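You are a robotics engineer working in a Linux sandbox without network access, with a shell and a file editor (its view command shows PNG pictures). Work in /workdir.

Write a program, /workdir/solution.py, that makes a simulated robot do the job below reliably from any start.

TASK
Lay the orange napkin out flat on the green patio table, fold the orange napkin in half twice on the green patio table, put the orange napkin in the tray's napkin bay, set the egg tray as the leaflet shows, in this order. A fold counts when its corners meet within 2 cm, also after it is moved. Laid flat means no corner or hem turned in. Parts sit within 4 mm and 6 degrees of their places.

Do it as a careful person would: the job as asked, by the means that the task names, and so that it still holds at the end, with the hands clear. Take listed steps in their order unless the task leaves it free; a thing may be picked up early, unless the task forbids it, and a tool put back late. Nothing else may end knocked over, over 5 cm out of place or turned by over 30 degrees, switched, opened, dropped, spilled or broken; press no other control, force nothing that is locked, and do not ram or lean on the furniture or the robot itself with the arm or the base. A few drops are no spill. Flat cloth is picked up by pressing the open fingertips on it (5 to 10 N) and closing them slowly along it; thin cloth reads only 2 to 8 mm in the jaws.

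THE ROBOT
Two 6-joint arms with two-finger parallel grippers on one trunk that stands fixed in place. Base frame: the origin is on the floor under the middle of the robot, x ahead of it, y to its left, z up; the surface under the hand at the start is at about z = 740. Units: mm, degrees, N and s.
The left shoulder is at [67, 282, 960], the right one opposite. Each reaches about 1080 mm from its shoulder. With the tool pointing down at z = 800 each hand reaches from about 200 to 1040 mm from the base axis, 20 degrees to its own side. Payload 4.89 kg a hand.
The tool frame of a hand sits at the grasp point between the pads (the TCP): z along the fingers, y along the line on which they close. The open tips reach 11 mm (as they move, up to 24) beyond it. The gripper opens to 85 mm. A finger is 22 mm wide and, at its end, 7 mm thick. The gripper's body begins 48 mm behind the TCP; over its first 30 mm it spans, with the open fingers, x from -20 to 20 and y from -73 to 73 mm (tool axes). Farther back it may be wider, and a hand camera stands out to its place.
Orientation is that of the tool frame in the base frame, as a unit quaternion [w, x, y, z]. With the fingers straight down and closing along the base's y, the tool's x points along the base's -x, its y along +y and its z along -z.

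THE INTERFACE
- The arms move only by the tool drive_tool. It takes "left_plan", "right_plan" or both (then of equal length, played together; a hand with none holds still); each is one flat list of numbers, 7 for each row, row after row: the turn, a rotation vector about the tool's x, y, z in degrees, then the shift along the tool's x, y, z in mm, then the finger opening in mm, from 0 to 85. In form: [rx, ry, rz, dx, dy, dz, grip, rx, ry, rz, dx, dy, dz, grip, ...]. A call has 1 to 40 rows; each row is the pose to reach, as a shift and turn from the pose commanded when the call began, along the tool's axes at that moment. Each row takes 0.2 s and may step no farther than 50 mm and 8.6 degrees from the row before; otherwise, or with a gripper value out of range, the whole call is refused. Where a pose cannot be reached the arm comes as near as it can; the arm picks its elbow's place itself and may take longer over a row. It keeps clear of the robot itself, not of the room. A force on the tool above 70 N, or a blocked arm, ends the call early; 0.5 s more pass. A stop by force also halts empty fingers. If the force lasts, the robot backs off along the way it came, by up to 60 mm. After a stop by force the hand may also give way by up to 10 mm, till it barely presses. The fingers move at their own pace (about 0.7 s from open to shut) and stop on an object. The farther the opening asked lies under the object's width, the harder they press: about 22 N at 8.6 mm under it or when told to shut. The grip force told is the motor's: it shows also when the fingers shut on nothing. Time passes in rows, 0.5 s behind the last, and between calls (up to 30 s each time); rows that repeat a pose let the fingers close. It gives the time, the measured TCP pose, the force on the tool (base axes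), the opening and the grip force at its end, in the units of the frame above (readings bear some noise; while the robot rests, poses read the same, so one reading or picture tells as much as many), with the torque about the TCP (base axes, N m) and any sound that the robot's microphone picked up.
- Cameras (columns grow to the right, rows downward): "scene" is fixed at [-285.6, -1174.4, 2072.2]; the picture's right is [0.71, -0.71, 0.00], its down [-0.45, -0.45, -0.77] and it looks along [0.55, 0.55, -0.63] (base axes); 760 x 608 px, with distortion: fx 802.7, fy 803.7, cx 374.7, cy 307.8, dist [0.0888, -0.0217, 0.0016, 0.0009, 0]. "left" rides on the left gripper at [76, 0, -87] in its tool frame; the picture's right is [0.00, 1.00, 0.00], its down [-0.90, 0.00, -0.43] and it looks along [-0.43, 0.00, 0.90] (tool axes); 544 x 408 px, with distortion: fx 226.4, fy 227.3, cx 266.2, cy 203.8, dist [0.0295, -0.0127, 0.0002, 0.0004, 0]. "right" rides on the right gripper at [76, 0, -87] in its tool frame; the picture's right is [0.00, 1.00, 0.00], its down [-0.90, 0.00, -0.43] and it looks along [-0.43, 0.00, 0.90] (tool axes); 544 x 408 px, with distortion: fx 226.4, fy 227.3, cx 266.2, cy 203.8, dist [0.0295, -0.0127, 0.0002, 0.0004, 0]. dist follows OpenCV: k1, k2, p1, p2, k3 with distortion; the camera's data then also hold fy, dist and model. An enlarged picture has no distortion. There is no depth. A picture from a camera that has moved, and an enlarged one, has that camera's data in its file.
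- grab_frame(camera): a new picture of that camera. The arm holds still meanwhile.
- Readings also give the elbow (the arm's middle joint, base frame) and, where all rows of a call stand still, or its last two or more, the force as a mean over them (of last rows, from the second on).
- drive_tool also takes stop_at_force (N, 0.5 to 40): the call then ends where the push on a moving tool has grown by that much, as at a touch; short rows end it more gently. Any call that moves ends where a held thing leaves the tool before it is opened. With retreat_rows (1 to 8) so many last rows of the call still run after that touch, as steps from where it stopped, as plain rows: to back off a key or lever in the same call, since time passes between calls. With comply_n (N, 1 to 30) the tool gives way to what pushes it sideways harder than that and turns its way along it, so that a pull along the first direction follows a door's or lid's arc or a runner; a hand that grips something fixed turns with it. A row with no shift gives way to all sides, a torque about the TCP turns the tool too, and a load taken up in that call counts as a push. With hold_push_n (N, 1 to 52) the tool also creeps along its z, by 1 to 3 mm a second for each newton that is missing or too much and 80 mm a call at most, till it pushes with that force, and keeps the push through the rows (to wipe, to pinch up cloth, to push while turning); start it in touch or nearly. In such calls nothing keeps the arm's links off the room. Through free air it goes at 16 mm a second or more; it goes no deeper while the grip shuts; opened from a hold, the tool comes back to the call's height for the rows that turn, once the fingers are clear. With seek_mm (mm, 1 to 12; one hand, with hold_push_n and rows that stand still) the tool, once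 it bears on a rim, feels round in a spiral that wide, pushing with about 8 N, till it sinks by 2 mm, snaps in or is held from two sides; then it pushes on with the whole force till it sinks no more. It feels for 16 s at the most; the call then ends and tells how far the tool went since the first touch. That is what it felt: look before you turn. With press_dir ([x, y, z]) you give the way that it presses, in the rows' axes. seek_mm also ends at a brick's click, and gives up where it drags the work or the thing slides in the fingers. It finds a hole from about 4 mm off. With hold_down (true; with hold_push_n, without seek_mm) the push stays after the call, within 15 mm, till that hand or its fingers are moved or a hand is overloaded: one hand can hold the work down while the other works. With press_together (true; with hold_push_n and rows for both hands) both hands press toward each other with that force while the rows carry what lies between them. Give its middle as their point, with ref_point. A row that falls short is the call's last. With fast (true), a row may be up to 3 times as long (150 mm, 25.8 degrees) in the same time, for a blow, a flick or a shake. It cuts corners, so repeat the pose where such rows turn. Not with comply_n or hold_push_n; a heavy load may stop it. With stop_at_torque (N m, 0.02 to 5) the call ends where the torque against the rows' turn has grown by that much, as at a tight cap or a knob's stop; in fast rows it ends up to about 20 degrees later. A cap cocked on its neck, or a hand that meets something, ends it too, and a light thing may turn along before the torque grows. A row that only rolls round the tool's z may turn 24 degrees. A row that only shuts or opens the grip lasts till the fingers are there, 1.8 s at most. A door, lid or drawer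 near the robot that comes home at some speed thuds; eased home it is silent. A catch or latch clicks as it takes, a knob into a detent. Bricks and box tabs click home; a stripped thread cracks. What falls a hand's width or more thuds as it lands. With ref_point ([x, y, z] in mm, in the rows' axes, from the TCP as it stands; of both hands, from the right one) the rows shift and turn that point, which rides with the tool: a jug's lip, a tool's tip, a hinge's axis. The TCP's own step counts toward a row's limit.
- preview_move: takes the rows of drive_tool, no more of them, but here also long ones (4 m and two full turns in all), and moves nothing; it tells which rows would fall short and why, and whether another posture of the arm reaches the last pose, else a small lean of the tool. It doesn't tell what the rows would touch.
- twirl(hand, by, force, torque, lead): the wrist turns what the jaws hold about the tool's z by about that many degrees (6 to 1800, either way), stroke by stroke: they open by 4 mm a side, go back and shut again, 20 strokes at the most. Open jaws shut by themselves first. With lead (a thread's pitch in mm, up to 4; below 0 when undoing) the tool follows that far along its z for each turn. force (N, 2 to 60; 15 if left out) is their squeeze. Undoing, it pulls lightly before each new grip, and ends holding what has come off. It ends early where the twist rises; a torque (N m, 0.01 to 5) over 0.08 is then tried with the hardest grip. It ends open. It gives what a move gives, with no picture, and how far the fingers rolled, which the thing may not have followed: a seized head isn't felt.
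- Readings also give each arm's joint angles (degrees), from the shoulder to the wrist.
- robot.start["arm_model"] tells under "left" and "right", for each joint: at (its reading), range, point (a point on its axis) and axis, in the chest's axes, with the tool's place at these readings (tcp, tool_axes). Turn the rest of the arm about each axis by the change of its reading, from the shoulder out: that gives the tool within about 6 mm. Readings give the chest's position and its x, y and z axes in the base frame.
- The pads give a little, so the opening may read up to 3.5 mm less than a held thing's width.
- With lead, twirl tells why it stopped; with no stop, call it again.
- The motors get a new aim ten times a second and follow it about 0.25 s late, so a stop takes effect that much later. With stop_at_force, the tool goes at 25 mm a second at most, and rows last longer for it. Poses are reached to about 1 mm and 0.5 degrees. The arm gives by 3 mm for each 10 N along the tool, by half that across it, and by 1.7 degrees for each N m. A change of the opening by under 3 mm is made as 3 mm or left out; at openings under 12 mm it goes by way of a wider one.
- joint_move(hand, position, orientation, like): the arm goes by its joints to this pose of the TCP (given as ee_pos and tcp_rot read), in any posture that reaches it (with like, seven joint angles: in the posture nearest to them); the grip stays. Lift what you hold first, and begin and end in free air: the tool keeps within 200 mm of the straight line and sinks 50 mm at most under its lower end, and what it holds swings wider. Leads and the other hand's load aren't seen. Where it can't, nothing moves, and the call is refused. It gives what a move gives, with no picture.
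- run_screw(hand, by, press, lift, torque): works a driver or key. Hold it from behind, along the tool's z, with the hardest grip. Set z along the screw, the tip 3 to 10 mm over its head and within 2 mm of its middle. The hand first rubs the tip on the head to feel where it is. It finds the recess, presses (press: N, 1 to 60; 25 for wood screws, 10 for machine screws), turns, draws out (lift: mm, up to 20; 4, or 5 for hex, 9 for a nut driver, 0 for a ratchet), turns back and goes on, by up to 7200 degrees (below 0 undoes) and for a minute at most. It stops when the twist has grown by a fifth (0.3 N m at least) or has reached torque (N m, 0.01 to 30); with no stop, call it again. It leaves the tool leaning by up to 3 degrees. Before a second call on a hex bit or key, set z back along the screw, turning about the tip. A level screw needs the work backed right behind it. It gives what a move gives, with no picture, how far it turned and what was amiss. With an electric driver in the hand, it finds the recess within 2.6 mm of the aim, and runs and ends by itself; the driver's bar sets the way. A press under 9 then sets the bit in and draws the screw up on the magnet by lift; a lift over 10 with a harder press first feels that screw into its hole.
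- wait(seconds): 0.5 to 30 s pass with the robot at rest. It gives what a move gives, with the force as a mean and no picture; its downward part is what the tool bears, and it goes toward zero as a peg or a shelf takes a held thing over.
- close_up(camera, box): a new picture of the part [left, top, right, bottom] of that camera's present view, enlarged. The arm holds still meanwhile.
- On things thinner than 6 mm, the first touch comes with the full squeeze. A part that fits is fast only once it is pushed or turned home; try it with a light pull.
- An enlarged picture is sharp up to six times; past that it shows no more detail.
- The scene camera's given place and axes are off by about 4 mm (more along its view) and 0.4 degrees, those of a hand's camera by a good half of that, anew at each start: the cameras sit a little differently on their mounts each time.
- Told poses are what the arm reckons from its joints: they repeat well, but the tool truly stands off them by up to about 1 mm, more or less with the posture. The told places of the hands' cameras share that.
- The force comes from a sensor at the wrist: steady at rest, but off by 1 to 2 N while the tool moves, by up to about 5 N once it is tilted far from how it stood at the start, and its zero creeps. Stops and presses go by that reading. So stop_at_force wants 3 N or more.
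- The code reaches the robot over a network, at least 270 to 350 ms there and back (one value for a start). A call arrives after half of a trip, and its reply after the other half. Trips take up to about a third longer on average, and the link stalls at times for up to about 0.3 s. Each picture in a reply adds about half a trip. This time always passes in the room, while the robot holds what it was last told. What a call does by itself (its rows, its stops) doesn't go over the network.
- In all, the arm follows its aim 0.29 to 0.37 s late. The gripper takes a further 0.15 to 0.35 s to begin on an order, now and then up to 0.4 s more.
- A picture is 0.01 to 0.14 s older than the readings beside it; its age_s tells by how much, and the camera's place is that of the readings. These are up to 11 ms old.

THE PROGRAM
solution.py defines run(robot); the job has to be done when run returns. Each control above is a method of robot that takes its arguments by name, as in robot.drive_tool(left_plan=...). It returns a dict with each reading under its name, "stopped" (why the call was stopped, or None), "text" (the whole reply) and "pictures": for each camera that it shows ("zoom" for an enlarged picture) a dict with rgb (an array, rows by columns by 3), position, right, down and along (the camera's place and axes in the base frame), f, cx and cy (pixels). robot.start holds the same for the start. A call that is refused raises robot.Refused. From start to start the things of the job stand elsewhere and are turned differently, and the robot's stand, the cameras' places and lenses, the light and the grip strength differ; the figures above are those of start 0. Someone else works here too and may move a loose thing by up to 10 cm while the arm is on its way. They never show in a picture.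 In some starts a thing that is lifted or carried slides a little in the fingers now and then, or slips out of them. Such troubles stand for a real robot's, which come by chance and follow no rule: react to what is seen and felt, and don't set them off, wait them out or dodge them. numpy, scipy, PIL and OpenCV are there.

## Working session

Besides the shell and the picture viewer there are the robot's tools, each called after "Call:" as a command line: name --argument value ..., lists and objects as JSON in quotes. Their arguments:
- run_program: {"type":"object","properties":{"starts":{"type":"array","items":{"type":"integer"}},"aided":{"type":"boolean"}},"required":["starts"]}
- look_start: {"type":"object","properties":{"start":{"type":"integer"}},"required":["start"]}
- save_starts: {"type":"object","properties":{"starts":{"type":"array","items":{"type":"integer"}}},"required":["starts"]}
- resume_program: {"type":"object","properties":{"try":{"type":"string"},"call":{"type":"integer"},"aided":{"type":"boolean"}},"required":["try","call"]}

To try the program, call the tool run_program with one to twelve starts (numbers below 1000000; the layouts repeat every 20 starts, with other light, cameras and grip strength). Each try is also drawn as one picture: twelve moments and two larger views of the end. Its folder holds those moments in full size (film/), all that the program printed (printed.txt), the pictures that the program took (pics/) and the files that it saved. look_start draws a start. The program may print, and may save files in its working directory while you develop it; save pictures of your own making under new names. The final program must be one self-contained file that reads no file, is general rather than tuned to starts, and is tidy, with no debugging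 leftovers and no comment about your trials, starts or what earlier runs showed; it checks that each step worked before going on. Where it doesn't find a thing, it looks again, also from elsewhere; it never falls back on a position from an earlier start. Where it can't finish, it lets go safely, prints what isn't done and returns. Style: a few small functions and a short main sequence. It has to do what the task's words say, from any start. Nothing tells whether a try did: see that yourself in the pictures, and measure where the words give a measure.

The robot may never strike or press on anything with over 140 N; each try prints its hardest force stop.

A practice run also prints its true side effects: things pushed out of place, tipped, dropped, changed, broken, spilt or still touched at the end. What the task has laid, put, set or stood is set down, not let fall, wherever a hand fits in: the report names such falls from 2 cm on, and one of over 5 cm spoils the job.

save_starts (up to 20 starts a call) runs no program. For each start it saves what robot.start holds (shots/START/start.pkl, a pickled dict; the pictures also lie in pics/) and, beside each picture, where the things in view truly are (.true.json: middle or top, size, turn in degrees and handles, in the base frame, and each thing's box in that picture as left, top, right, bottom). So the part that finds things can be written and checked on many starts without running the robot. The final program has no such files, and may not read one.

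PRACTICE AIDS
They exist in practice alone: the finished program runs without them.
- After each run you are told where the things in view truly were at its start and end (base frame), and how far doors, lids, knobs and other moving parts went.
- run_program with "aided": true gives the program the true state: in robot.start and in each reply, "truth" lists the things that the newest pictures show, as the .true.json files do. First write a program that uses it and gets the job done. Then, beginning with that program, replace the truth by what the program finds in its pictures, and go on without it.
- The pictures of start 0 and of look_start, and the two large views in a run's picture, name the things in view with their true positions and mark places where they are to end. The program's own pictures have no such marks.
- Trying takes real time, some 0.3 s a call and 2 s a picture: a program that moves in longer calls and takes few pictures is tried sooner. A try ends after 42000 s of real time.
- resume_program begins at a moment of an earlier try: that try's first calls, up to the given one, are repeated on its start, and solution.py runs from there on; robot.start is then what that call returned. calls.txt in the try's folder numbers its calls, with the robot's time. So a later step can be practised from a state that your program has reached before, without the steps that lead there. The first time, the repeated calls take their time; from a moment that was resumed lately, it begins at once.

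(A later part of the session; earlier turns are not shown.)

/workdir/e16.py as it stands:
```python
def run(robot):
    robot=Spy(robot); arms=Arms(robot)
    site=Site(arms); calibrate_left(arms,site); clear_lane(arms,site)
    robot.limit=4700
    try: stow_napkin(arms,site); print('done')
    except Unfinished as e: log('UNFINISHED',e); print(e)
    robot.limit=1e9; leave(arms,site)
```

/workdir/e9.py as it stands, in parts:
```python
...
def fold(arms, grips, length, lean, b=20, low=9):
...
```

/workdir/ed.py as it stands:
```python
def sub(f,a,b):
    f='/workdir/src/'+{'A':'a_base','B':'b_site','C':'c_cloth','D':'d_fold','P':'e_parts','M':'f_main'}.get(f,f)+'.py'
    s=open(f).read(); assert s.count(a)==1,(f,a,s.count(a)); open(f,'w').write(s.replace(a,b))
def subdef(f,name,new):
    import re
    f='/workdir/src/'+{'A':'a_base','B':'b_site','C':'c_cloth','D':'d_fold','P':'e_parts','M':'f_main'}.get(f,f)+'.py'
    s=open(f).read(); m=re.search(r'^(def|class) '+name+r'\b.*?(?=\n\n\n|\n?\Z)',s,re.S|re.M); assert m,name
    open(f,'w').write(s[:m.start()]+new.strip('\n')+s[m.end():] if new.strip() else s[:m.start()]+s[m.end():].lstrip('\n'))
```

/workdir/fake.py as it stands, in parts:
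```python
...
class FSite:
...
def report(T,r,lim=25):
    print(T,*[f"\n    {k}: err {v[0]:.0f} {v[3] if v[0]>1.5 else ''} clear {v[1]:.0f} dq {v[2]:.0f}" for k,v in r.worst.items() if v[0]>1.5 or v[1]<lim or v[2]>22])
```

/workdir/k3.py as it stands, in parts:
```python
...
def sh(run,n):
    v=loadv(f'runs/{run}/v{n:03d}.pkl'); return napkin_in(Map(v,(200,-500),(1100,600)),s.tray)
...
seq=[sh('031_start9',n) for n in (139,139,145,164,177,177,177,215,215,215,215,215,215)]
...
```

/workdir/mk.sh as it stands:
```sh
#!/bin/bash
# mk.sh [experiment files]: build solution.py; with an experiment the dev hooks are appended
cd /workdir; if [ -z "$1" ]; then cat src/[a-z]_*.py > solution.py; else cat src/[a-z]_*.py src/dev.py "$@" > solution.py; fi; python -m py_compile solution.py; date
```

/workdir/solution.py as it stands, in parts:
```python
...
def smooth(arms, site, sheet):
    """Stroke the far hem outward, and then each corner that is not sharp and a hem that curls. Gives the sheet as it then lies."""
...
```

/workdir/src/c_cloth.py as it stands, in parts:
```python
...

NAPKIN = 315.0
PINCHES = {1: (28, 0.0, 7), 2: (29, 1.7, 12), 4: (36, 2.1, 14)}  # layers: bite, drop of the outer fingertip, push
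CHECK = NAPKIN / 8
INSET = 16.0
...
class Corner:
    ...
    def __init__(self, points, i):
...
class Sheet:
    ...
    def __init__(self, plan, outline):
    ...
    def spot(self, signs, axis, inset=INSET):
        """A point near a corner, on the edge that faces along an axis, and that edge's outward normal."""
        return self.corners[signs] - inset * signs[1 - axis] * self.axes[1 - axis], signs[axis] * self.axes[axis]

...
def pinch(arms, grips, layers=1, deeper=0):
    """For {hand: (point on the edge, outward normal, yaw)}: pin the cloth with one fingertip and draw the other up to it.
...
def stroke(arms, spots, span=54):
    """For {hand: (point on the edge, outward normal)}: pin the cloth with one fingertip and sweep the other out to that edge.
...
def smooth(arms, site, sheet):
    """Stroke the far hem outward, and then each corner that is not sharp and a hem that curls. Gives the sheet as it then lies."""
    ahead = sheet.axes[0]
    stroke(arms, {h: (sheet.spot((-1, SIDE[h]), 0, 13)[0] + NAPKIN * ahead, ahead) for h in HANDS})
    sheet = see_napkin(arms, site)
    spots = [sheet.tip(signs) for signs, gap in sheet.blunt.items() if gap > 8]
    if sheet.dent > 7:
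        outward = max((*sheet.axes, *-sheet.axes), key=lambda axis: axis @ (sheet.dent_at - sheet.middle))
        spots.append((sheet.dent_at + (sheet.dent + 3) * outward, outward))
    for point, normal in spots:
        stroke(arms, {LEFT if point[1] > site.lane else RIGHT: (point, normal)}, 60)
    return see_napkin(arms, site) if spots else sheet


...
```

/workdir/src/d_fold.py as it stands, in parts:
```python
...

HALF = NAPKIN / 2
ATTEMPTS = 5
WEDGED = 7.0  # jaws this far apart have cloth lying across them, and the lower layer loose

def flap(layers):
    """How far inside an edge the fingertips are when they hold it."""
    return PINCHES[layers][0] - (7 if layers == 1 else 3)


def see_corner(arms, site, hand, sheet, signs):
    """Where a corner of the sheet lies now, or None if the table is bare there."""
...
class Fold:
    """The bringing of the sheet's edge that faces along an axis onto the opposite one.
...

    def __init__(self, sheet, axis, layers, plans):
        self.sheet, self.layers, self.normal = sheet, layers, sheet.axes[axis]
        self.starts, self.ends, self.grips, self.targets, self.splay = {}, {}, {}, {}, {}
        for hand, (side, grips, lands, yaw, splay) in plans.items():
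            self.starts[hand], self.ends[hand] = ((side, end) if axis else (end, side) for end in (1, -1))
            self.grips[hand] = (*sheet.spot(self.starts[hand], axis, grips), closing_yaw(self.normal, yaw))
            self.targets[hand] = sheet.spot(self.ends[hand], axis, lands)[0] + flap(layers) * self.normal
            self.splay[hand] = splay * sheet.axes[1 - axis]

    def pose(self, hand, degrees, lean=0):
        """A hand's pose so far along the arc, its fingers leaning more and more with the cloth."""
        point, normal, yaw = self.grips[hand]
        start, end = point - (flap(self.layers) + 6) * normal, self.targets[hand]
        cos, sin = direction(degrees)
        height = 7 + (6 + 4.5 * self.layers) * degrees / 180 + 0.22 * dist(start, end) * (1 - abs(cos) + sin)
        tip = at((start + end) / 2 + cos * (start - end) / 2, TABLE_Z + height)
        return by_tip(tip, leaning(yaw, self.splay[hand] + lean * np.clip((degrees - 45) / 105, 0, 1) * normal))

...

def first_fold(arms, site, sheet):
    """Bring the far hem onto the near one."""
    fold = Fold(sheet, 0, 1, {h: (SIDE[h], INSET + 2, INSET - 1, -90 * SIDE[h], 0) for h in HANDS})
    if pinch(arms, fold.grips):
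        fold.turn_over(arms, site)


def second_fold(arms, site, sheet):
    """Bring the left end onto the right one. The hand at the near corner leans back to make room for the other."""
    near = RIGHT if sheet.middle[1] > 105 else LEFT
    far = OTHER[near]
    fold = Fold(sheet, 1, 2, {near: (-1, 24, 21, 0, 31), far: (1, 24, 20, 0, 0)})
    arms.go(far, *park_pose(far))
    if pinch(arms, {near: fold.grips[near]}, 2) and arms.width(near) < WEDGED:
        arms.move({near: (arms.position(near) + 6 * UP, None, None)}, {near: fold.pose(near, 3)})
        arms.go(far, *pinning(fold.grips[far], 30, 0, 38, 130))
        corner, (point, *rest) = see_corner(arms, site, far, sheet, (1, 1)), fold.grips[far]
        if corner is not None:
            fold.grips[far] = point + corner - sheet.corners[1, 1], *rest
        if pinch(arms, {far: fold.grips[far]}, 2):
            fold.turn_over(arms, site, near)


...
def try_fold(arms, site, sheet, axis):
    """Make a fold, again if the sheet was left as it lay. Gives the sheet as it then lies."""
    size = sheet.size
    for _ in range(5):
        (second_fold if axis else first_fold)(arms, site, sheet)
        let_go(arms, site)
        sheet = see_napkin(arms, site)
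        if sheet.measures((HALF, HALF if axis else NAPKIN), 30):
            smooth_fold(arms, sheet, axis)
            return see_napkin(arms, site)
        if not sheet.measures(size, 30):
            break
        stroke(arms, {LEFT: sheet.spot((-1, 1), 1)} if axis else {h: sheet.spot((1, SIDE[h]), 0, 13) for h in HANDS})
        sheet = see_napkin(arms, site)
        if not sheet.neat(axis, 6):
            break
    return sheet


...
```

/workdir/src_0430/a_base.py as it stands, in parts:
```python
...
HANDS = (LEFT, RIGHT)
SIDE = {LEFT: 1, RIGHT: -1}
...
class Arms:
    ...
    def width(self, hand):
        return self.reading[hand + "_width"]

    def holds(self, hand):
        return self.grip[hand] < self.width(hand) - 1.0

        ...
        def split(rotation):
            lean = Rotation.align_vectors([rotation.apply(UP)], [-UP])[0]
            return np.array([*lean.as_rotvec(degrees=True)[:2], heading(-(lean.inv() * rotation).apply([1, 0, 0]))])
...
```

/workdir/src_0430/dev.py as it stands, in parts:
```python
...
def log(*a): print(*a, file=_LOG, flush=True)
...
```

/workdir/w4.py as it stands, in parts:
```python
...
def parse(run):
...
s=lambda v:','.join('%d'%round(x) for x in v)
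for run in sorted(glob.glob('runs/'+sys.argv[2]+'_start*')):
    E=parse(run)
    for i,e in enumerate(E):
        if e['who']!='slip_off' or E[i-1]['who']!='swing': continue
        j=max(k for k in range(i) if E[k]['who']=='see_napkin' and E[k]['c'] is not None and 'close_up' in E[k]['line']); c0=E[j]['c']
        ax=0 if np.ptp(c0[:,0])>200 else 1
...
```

View /workdir/v/a.png

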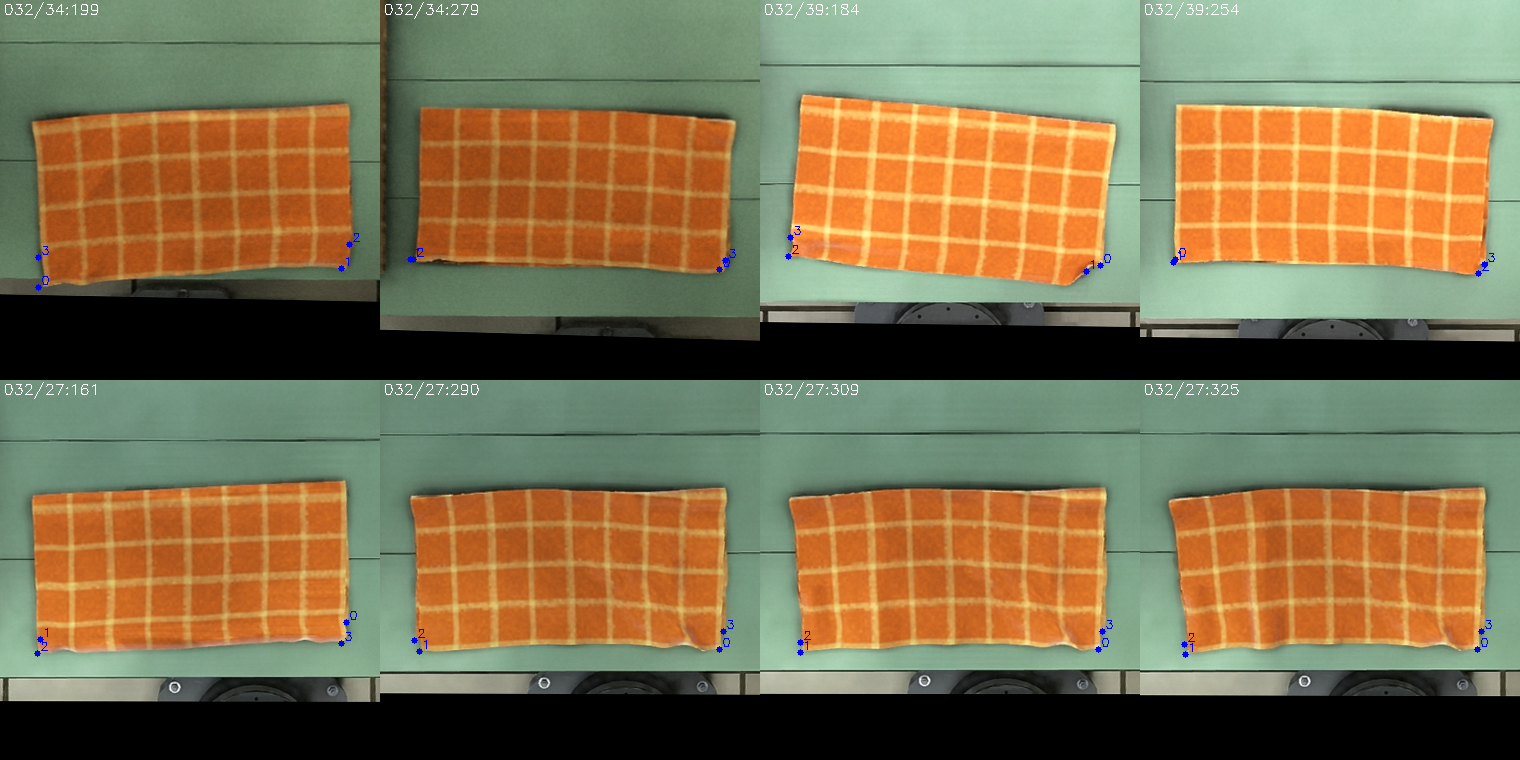

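```bash
cd /workdir && cat > w5.py <<'E'
exec(open('w4.py').read().split('for run in')[0])
rows=[]
for run in sorted(glob.glob('runs/'+sys.argv[1]+'_start*')):
    E=parse(run)
    for i,e in enumerate(E):
        if e['who']!='slip_off' or E[i-1]['who']!='swing': continue
        j=max(k for k in range(i) if E[k]['who']=='see_napkin' and E[k]['c'] is not None and 'close_up' in E[k]['line']); c0=E[j]['c']
        if np.ptp(c0[:,0])<200: continue
        sw=[k for k in range(j,i) if E[k]['who']=='swing']
        if len(sw)<3: continue
        fin=[k for k in range(i,len(E)) if E[k]['who']=='see_napkin' and 'close_up' in E[k]['line']]
        fin=E[fin[min(1,len(fin)-1)]]['c'] if fin else E[i+1]['c']
        o=np.argsort(c0[:,0]); low,top=list(o[:2]),list(o[2:]); low.sort(key=lambda j:c0[j,1]); top.sort(key=lambda j:c0[j,1])
        for h,a,b in zip('RL',low,top):
            t=E[sw[2]]['h'][h][0]; g=E[sw[0]-1]['h'][h]
            f=lambda c:'%d/%d'%(t[0]-c[b,0],c[b,2]-740)
            rows.append((fin[b,0]-fin[a,0],f"{run[5:].replace('_start','/')}:{e['n']} {h} w{g[1]} z0 {c0[b,2]-740:.0f} pin {E[sw[0]-1]['c'][b,0]-g[0][0]:.0f}/{E[sw[0]-1]['c'][b,2]-740:.0f} held {f(E[sw[2]]['c'])} open {f(e['c'])} off {f(E[i+1]['c'])} fin {f(fin)} low {t[0]-E[sw[2]]['c'][a,0]:.0f}>{t[0]-fin[a,0]:.0f} tz{t[2]-740:.0f} x{t[0]:.0f}"))
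for e,r in sorted(rows): print('%4d'%e,r)
E
python w5.py 032
```

```text
 -27 032/34:182 L w2.4 z0 1 pin 0/3 held -12/20 open -30/16 off -30/16 fin 37/8 low 9>10 tz38 x501
 -23 032/34:182 R w3.1 z0 11 pin -1/23 held 0/36 open 16/28 off 26/1 fin 31/2 low 6>8 tz38 x512
 -21 032/27:144 R w1.7 z0 13 pin 0/10 held -10/23 open -4/24 off -5/24 fin 29/1 low 6>9 tz37 x486
 -18 032/23:141 L w1.5 z0 11 pin -0/4 held -13/20 open 4/21 off 17/2 fin 22/1 low 8>5 tz37 x477
 -18 032/27:273 R w2.3 z0 3 pin -1/6 held -10/22 open 11/22 off 16/1 fin 27/1 low 6>10 tz37 x472
 -18 032/39:167 L w2.0 z0 1 pin 2/0 held -15/18 open -28/31 off -52/4 fin 26/4 low 6>8 tz37 x444
 -17 032/28:136 R w6.3 z0 5 pin 2/19 held -3/32 open 18/28 off 26/1 fin 31/1 low 10>14 tz37 x471
 -17 032/28:243 R w1.5 z0 9 pin -1/13 held -6/27 open 13/25 off 21/1 fin 25/1 low 9>9 tz37 x473
 -14 032/27:144 L w2.0 z0 13 pin -0/14 held -6/30 open -7/19 off 2/14 fin 28/1 low 10>15 tz38 x475
 -12 032/28:136 L w2.1 z0 11 pin 0/12 held -8/27 open 11/23 off 17/1 fin 16/1 low 6>5 tz38 x480
 -10 032/26:125 R w2.0 z0 9 pin -1/6 held -9/22 open 5/11 off 6/2 fin 11/1 low 2>2 tz37 x556
 -10 032/34:262 R w1.8 z0 10 pin -1/4 held -11/20 open 7/17 off 8/8 fin 14/2 low 4>4 tz37 x531
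 -10 032/39:237 R w1.5 z0 8 pin -0/20 held -2/33 open 11/19 off 14/8 fin 15/2 low 7>6 tz37 x433
  -9 032/31:280 L w1.9 z0 7 pin -0/8 held -10/23 open 8/16 off 9/3 fin 10/1 low 5>2 tz37 x385
  -8 032/27:273 L w7.9 z0 1 pin 2/5 held -12/21 open 0/21 off 7/11 fin 16/9 low 8>8 tz37 x461
  -6 032/23:141 R w6.0 z0 12 pin -2/11 held -10/24 open 3/25 off 13/7 fin 33/2 low 13>28 tz38 x463
  -4 032/20:363 R w1.6 z0 7 pin 0/14 held -6/28 open 8/17 off 10/10 fin 15/5 low 4>11 tz37 x522
  -4 032/26:274 R w2.0 z0 1 pin 1/2 held -14/18 open -1/17 off -1/17 fin 11/13 low 4>7 tz36 x563
  -3 032/20:363 L w2.3 z0 4 pin -0/5 held -12/19 open 3/8 off 3/8 fin 6/4 low 4>4 tz36 x523
  -3 032/31:280 R w1.9 z0 1 pin 2/0 held -16/18 open -9/23 off -3/19 fin 9/10 low 6>7 tz37 x372
  -3 032/39:237 L w1.5 z0 7 pin 0/25 held 0/38 open 8/19 off 13/8 fin 12/7 low 8>9 tz38 x441
  -2 032/23:281 L w4.5 z0 15 pin -1/21 held -5/32 open 11/21 off 12/1 fin 9/1 low 2>8 tz37 x497
  -2 032/31:131 L w1.9 z0 11 pin 0/6 held -11/17 open 8/12 off 7/3 fin 11/1 low 12>9 tz38 x384
  -2 032/32:228 R w6.4 z0 10 pin -3/4 held -12/20 open 6/13 off 7/4 fin 11/2 low 10>10 tz36 x525
  -1 032/28:243 L w4.5 z0 11 pin -2/10 held -11/22 open 1/13 off 3/8 fin 14/2 low 13>13 tz38 x462
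   0 032/23:281 R w1.5 z0 9 pin -0/12 held -6/27 open 4/13 off 3/2 fin 3/2 low 4>4 tz37 x481
   0 032/31:131 R w1.9 z0 3 pin -1/3 held -12/19 open -4/17 off 0/11 fin 6/9 low 6>6 tz37 x382
   0 032/39:167 R w4.0 z0 11 pin -2/12 held -7/26 open -46/13 off -46/14 fin 11/20 low 10>12 tz37 x420
   1 032/20:217 L w1.6 z0 1 pin 0/1 held -8/13 open 2/11 off 3/9 fin 7/5 low 9>9 tz38 x501
   1 032/26:125 L w2.0 z0 2 pin 0/1 held -14/18 open -4/15 off -4/15 fin 6/11 low 9>7 tz37 x570
   2 032/24:213 R w2.4 z0 1 pin 0/1 held -13/18 open 0/17 off 0/17 fin 9/14 low 8>11 tz38 x505
   2 032/26:274 L w1.5 z0 12 pin -0/12 held -8/25 open 5/12 off 5/4 fin 6/4 low 8>8 tz37 x561
   2 032/32:228 L w2.1 z0 15 pin 0/17 held -4/30 open 5/11 off 5/3 fin 11/2 low 11>13 tz37 x522
   2 032/34:262 L w2.8 z0 1 pin 1/1 held -14/17 open -6/16 off -3/16 fin 11/14 low 10>14 tz37 x541
   2 032/35:151 L w1.5 z0 5 pin -0/13 held -6/27 open 8/14 off 9/2 fin 9/2 low 12>12 tz37 x464
   3 032/24:213 L w8.0 z0 4 pin 4/6 held -14/24 open -2/16 off 0/14 fin 21/10 low 6>25 tz37 x515
   4 032/20:217 R w2.3 z0 11 pin 1/12 held -8/27 open 2/5 off 2/5 fin 0/4 low 4>4 tz37 x522
   8 032/35:151 R w2.0 z0 11 pin 0/6 held -12/21 open -6/1 off -6/1 fin -4/1 low 6>4 tz37 x475
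```

```bash
cd /workdir && cat > w6.py <<'E'
import re,glob,sys,ast,numpy as np
rows=[]
for run in sorted(glob.glob('runs/'+sys.argv[1]+'_start*')):
    L=open(run+'/log.txt').read().split('\n'); seen={}; flat=None; last=None; cnt=0; slip=False
    for i,l in enumerate(L):
        m=re.match(r'#(\d+) (\S+)',l)
        if m:
            n=int(m[1]); k=re.search(r'(\[\[.*\]\])',l)
            if k: c=np.array(ast.literal_eval(k[1]),float)
            if m[2]=='slip_off' and seen: slip=True; cnt=0
            if m[2]=='pinch' and not slip: seen={}; before=last; c0=c
        m=re.match(r'\s+corner (\w+) \((-?\d), ?(-?\d)\) \d+ \((\[.*?\]), ?(\[.*?\])\)',l)
        if m and (m[2],m[3])!=('1','1'): seen[int(m[2]),int(m[3])]=np.array(ast.literal_eval(m[4]),float)
        m=re.match(r'\s+sheet (\[.*?\]) .* (\[\[.*\]\])',l)
        if m:
            last=dict(zip([(-1,-1),(-1,1),(1,-1),(1,1)],np.array(ast.literal_eval(m[2]),float))); size=ast.literal_eval(m[1])
            if slip:
                cnt+=1
                if cnt==2 or not L[i+1].startswith('#') or ' stroke ' not in L[i+1]:
                    ax=0 if size[1]>250 else 1
                    if str(ax)==sys.argv[2] and cnt==2:
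                      for sg,p in seen.items():
                        if sg[0]!=-1: continue
                        o=np.argsort(np.linalg.norm(c0[:,:2]-before[sg],axis=1))
                        if ax==0:
                            a=o[0]; b=np.argsort(np.linalg.norm(c0[:,:2]-before[1,sg[1]],axis=1))[0]; e=(c[b]-c[a])[0]
                        else: e=c[o[2:],1].min()-c[o[:2],1].max()
                        rows.append((e,f"{run[5:]}:{n} {sg} est {(last[sg]-p)[ax]:.0f} est0 {(last[sg]-before[sg])[ax]:.0f} depth {np.linalg.norm(last[sg]-last[(1,sg[1]) if ax==0 else (sg[0],1)]):.0f}"))
                    slip=False; seen={}
for e,r in sorted(rows): print('%4d'%e,r)
E
python w6.py 03[12] 0 | awk '{print $1,$(NF-4),$(NF-2),$NF}' | paste -sd'|' ; python w6.py 03[12] 1 | awk '{print $1,$(NF-4),$(NF-2),$NF}' | paste -sd'|'
```

```text
-28 -30 -11 169|-27 -31 -23 169|-23 -36 -32 175|-23 -25 -21 165|-21 -22 -11 162|-18 -27 -18 167|-18 -15 -4 165|-18 -24 -23 163|-18 -23 -17 164|-17 -26 -20 163|-17 -19 -10 161|-16 -16 -8 159|-15 -39 -26 162|-14 -22 -21 158|-12 -9 -3 158|-10 -5 -2 158|-10 -12 -5 158|-10 -12 -2 159|-9 -5 2 155|-8 -18 -13 155|-8 -13 -8 157|-7 -7 -9 158|-6 -12 -3 161|-6 -12 -8 159|-6 -25 -31 154|-5 -8 2 155|-4 -9 -8 160|-4 -6 -8 155|-3 -8 2 156|-3 -5 -3 157|-3 -1 2 161|-3 -7 -9 160|-3 -9 -2 159|-2 -11 -2 156|-2 -7 -1 160|-2 -1 0 160|-2 -4 -2 151|-2 -5 2 158|-2 -2 6 155|-1 -3 -1 159|-1 -6 -7 153|0 -15 -17 159|0 1 4 156|0 -4 3 158|0 -29 -30 167|1 1 6 158|1 -1 2 159|1 -3 2 155|2 -5 0 159|2 -2 5 156|2 -8 -6 157|2 -11 -9 155|2 -2 3 156|3 2 6 157|3 -4 3 160|3 -18 -15 159|4 -6 -5 158|4 0 5 158|5 -20 -17 161|7 -11 -14 157|8 2 4 156|15 2 2 161
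-27 -28 -22 176|-22 -21 -19 183|-19 -20 -17 161|-16 -17 -9 161|-16 -21 -14 161|-15 -15 -14 163|-15 -16 -10 168|-13 -20 -7 163|-11 -10 -7 165|-9 -13 -9 162|-9 -11 -9 161|-8 -19 -13 159|-8 -14 -9 158|-8 -19 -13 161|-6 -13 -8 156|-6 -17 -15 160|-5 -31 -26 164|-5 -18 -14 161|-5 -11 -6 162|-5 -12 -6 158|-4 -6 -1 160|-2 -18 -13 161
```

```bash
cd /workdir && cp -r src src_0540 && cat > p1.py <<'E'
from ed import *
sub('A','''        return self.grip[hand] < self.width(hand) - 1.0''','''        return self.grip[hand] < self.width(hand) - 1.0 and self.reading[hand + "_grasp_force"] > 1.0''')
sub('D','''def flap(layers):
    """How far inside an edge the fingertips are when they hold it."""
    return PINCHES[layers][0] - (7 if layers == 1 else 3)


''','')
sub('D','''    def __init__(self, sheet, axis, layers, plans):
        self.sheet, self.layers, self.normal = sheet, layers, sheet.axes[axis]
''','''    def __init__(self, sheet, axis, deeper, plans):
        self.sheet, self.layers, self.normal = sheet, axis + 1, sheet.axes[axis]
        self.bite = (PINCHES[self.layers][0] + deeper) * self.normal
''')
sub('D','''[0] + flap(layers) * self.normal''','''[0] + self.bite''')
sub('D','''point - (flap(self.layers) + 6) * normal, self.targets[hand]''','''point - self.bite, self.targets[hand]''')
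sub('D','''def first_fold(arms, site, sheet):''','''def first_fold(arms, site, sheet, deeper):''')
sub('D','''Fold(sheet, 0, 1, {h''','''Fold(sheet, 0, deeper, {h''')
sub('D','''    if pinch(arms, fold.grips):''','''    if pinch(arms, fold.grips, 1, deeper):''')
sub('D','''def second_fold(arms, site, sheet):''','''def second_fold(arms, site, sheet, deeper):''')
sub('D','''Fold(sheet, 1, 2, {near: (-1, 24, 21, 0, 31), far: (1, 24, 20, 0, 0)})''','''Fold(sheet, 1, deeper, {near: (-1, 24, 31, 0, 31), far: (1, 24, 20, 0, 0)})''')
sub('D','''{near: fold.grips[near]}, 2)''','''{near: fold.grips[near]}, 2, deeper)''')
sub('D','''{far: fold.grips[far]}, 2)''','''{far: fold.grips[far]}, 2, deeper)''')
sub('D','''    for _ in range(5):
        (second_fold if axis else first_fold)(arms, site, sheet)''','''    for deeper in (0, 5, 0, 3, 7):
        (second_fold if axis else first_fold)(arms, site, sheet, deeper)''')
sub('D','''"""Make a fold, again if the sheet was left as it lay.''','''"""Make a fold, again and with another bite if the sheet was left as it lay.''')
sub('C','''    """Stroke the far hem outward, and then each corner that is not sharp and a hem that curls. Gives the sheet as it then lies."""
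    ahead = sheet.axes[0]
''','''    """Stroke turned-in side hems and the far hem outward, then what is still blunt or curled. Gives the sheet as it then lies."""
    (ahead, left), lack = sheet.axes, NAPKIN + 3 - sheet.size[1]
    for inset in (NAPKIN - 35, HALF, 20) if lack > 11 else ():
        stroke(arms, {h: (sheet.spot((-1, SIDE[h]), 1, inset)[0] + lack * SIDE[h] * left, SIDE[h] * left) for h in HANDS}, 80)
''')
sub('C','''NAPKIN = 315.0
''','''NAPKIN = 315.0
HALF = NAPKIN / 2
''')
sub('D','''HALF = NAPKIN / 2
''','')
E
PYTHONPATH=. python p1.py && grep -n "flap" src/*.py; grep -h "carry\|lower\|pick" runs/030_start{3,6,18}/log.txt | grep -o "w[0-9.]* g[0-9.]*" | awk '{g=substr($2,2)+0; if(g>0.9&&g<5) print}' | sort | uniq -c | head; cat k3.py | head -30
```

```text
      1 w3.2 g4.9
exec(open('/workdir/fake.py').read())
exec(open('/workdir/vw.py').read().replace("exec(open('/workdir/src/a_base.py').read())",""))
def see_corner(*a): return None
def sh(run,n):
    v=loadv(f'runs/{run}/v{n:03d}.pkl'); return napkin_in(Map(v,(200,-500),(1100,600)),s.tray)
s=FSite((830,70)); r=Fake(); a=Arms(r); a.move({h:park_pose(h) for h in HANDS})
seq=[sh('031_start9',n) for n in (139,139,145,164,177,177,177,215,215,215,215,215,215)]
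def see_napkin(a,s): return seq.pop(0)
x=smooth(a,s,see_napkin(a,s)); print(x.neat(0))
x=try_fold(a,s,x,0); print(x.neat(1))
x=try_fold(a,s,x,1); print(x.neat(2),len(seq))
try: print(unfold(a,s,x))
except Exception as e: import traceback; traceback.print_exc()
report((830,70),r)
```

```bash
cd /workdir && grep -n "grasp_force" fake.py | head -3; python k3.py 2>&1 | tail -8; cat > k4.py <<'E'
exec(open('/workdir/k3.py').read().split('seq=')[0])
s=FSite((780,120)); seq=[sh('032_start37',124)]*4
def see_napkin(a,s): return seq.pop(0)
x=smooth(a,s,see_napkin(a,s)); report((780,120),r)
E
python k4.py 2>&1 | tail -4; ./mk.sh e16.py; python -m py_compile solution.py && echo ok
```

```text
False
False
False 4
None
(830, 70)
(780, 120)
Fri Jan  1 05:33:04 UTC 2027
ok
```

```bash
cd /workdir && cat fake.py | cut -c1-220 | head -50
```

```text
"""kinematic fake robot: IK error and arm clearance along what the program commands"""
exec(open('/workdir/kin.py').read())
def log(*a): pass
def rnd(v,n=0): return np.round(np.array(v,float),n).tolist()
def SNAP(a): pass
for n in ('b_site','c_cloth','d_fold','e_parts'): exec(open(f'/workdir/src/{n}.py').read())
ST=pickle.load(open('/workdir/shots/0/start.pkl','rb'))
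class Fake:
    def __init__(s):
        s.start=dict(ST); s.r=dict(ST); s.q={h:None for h in HANDS}; s.worst={}
        s.pose={h:(np.array(ST[h+'_ee_pos']),Rotation.from_quat(np.roll(ST[h+'_tcp_rot'],-1))) for h in HANDS}
        for h in HANDS: s.q[h]=ik(h,*s.pose[h])[0]
    def drive_tool(s,**k):
        f=sys._getframe(1)
        while f.f_code.co_name in ('play','move','go','bring'): f=f.f_back
        name=f.f_code.co_name+('/'+f.f_back.f_code.co_name if f.f_code.co_name in("pinch","slip_off","touch_down") else ''); base=dict(s.pose); plans={h:np.reshape(k[h+'_plan'],(-1,7)) for h in HANDS if h+'_plan' in k}
        for h,p in plans.items():
            d=np.diff(np.vstack([np.zeros(7),p]),axis=0); assert np.linalg.norm(d[:,3:6],axis=1).max()<50,name
            rs=[Rotation.identity()]+[Rotation.from_rotvec(r,degrees=True) for r in p[:,:3]]; assert max((a.inv()*b).magnitude() for a,b in zip(rs,rs[1:]))<math.radians(8.6),name
        for i in range(len(next(iter(plans.values())))):
            w=s.worst.setdefault(name,[0,999,0,None]); stop=False
            for h,p in plans.items():
                pos,rot=base[h][0]+base[h][1].apply(p[i,3:6]),base[h][1]*Rotation.from_rotvec(p[i,:3],degrees=True)
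                if 'stop_at_force' in k and pos[2]<764.5: pos[2]=764.5
                s.pose[h]=(pos,rot); q,e=ik(h,pos,rot,s.q[h]); sp=spare_reach(h,pos,rot); q=s.q[h] if e>20 else q; e=max(-sp+8,sp-650,e if 10<sp<640 else 0); w[2]=max(w[2],np.abs(q-s.q[h]).max()); s.q[h]=q
                if e>w[0]: w[0]=e; w[3]=(h[0],rnd(pos),rnd(q))
                s.r[h+'_ee_pos']=pos; s.r[h+'_tcp_rot']=np.roll(rot.as_quat(),1); s.r[h+"_width"]=max(p[i,6],2.0*("stroke" not in name))
            w[1]=min(w[1],clearance(s.q[LEFT],s.q[RIGHT])[0])
        s.r['stopped']=None; return dict(s.r)
class FSite:
    def __init__(s,T): s.front,s.lane=T[0]-355,T[1]+10; s.spread=np.array([.88*s.front+246,s.lane]); s.tray=Tray(np.array(T)+[-142,338],0,(0,0))
def poly(*p):
    p=np.array(p,float); return np.vstack([np.linspace(a,b,100,endpoint=False) for a,b in zip(p,np.roll(p,-1,0))])
def rect(x0,x1,y0,y1): return poly((x0,y0),(x1,y0),(x1,y1),(x0,y1))
def report(T,r,lim=25):
    print(T,*[f"\n    {k}: err {v[0]:.0f} {v[3] if v[0]>1.5 else ''} clear {v[1]:.0f} dq {v[2]:.0f}" for k,v in r.worst.items() if v[0]>1.5 or v[1]<lim or v[2]>22])
```

```bash
cd /workdir && sed -i 's/s.r\[h+"_width"\]=max(p\[i,6\],2.0\*("stroke" not in name))/s.r[h+"_width"]=max(p[i,6],2.0*("stroke" not in name)); s.r[h+"_grasp_force"]=5.0/' fake.py && python k3.py 2>&1 | tail -8
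```

```text
False
False
False 4
None
(830, 70)
```

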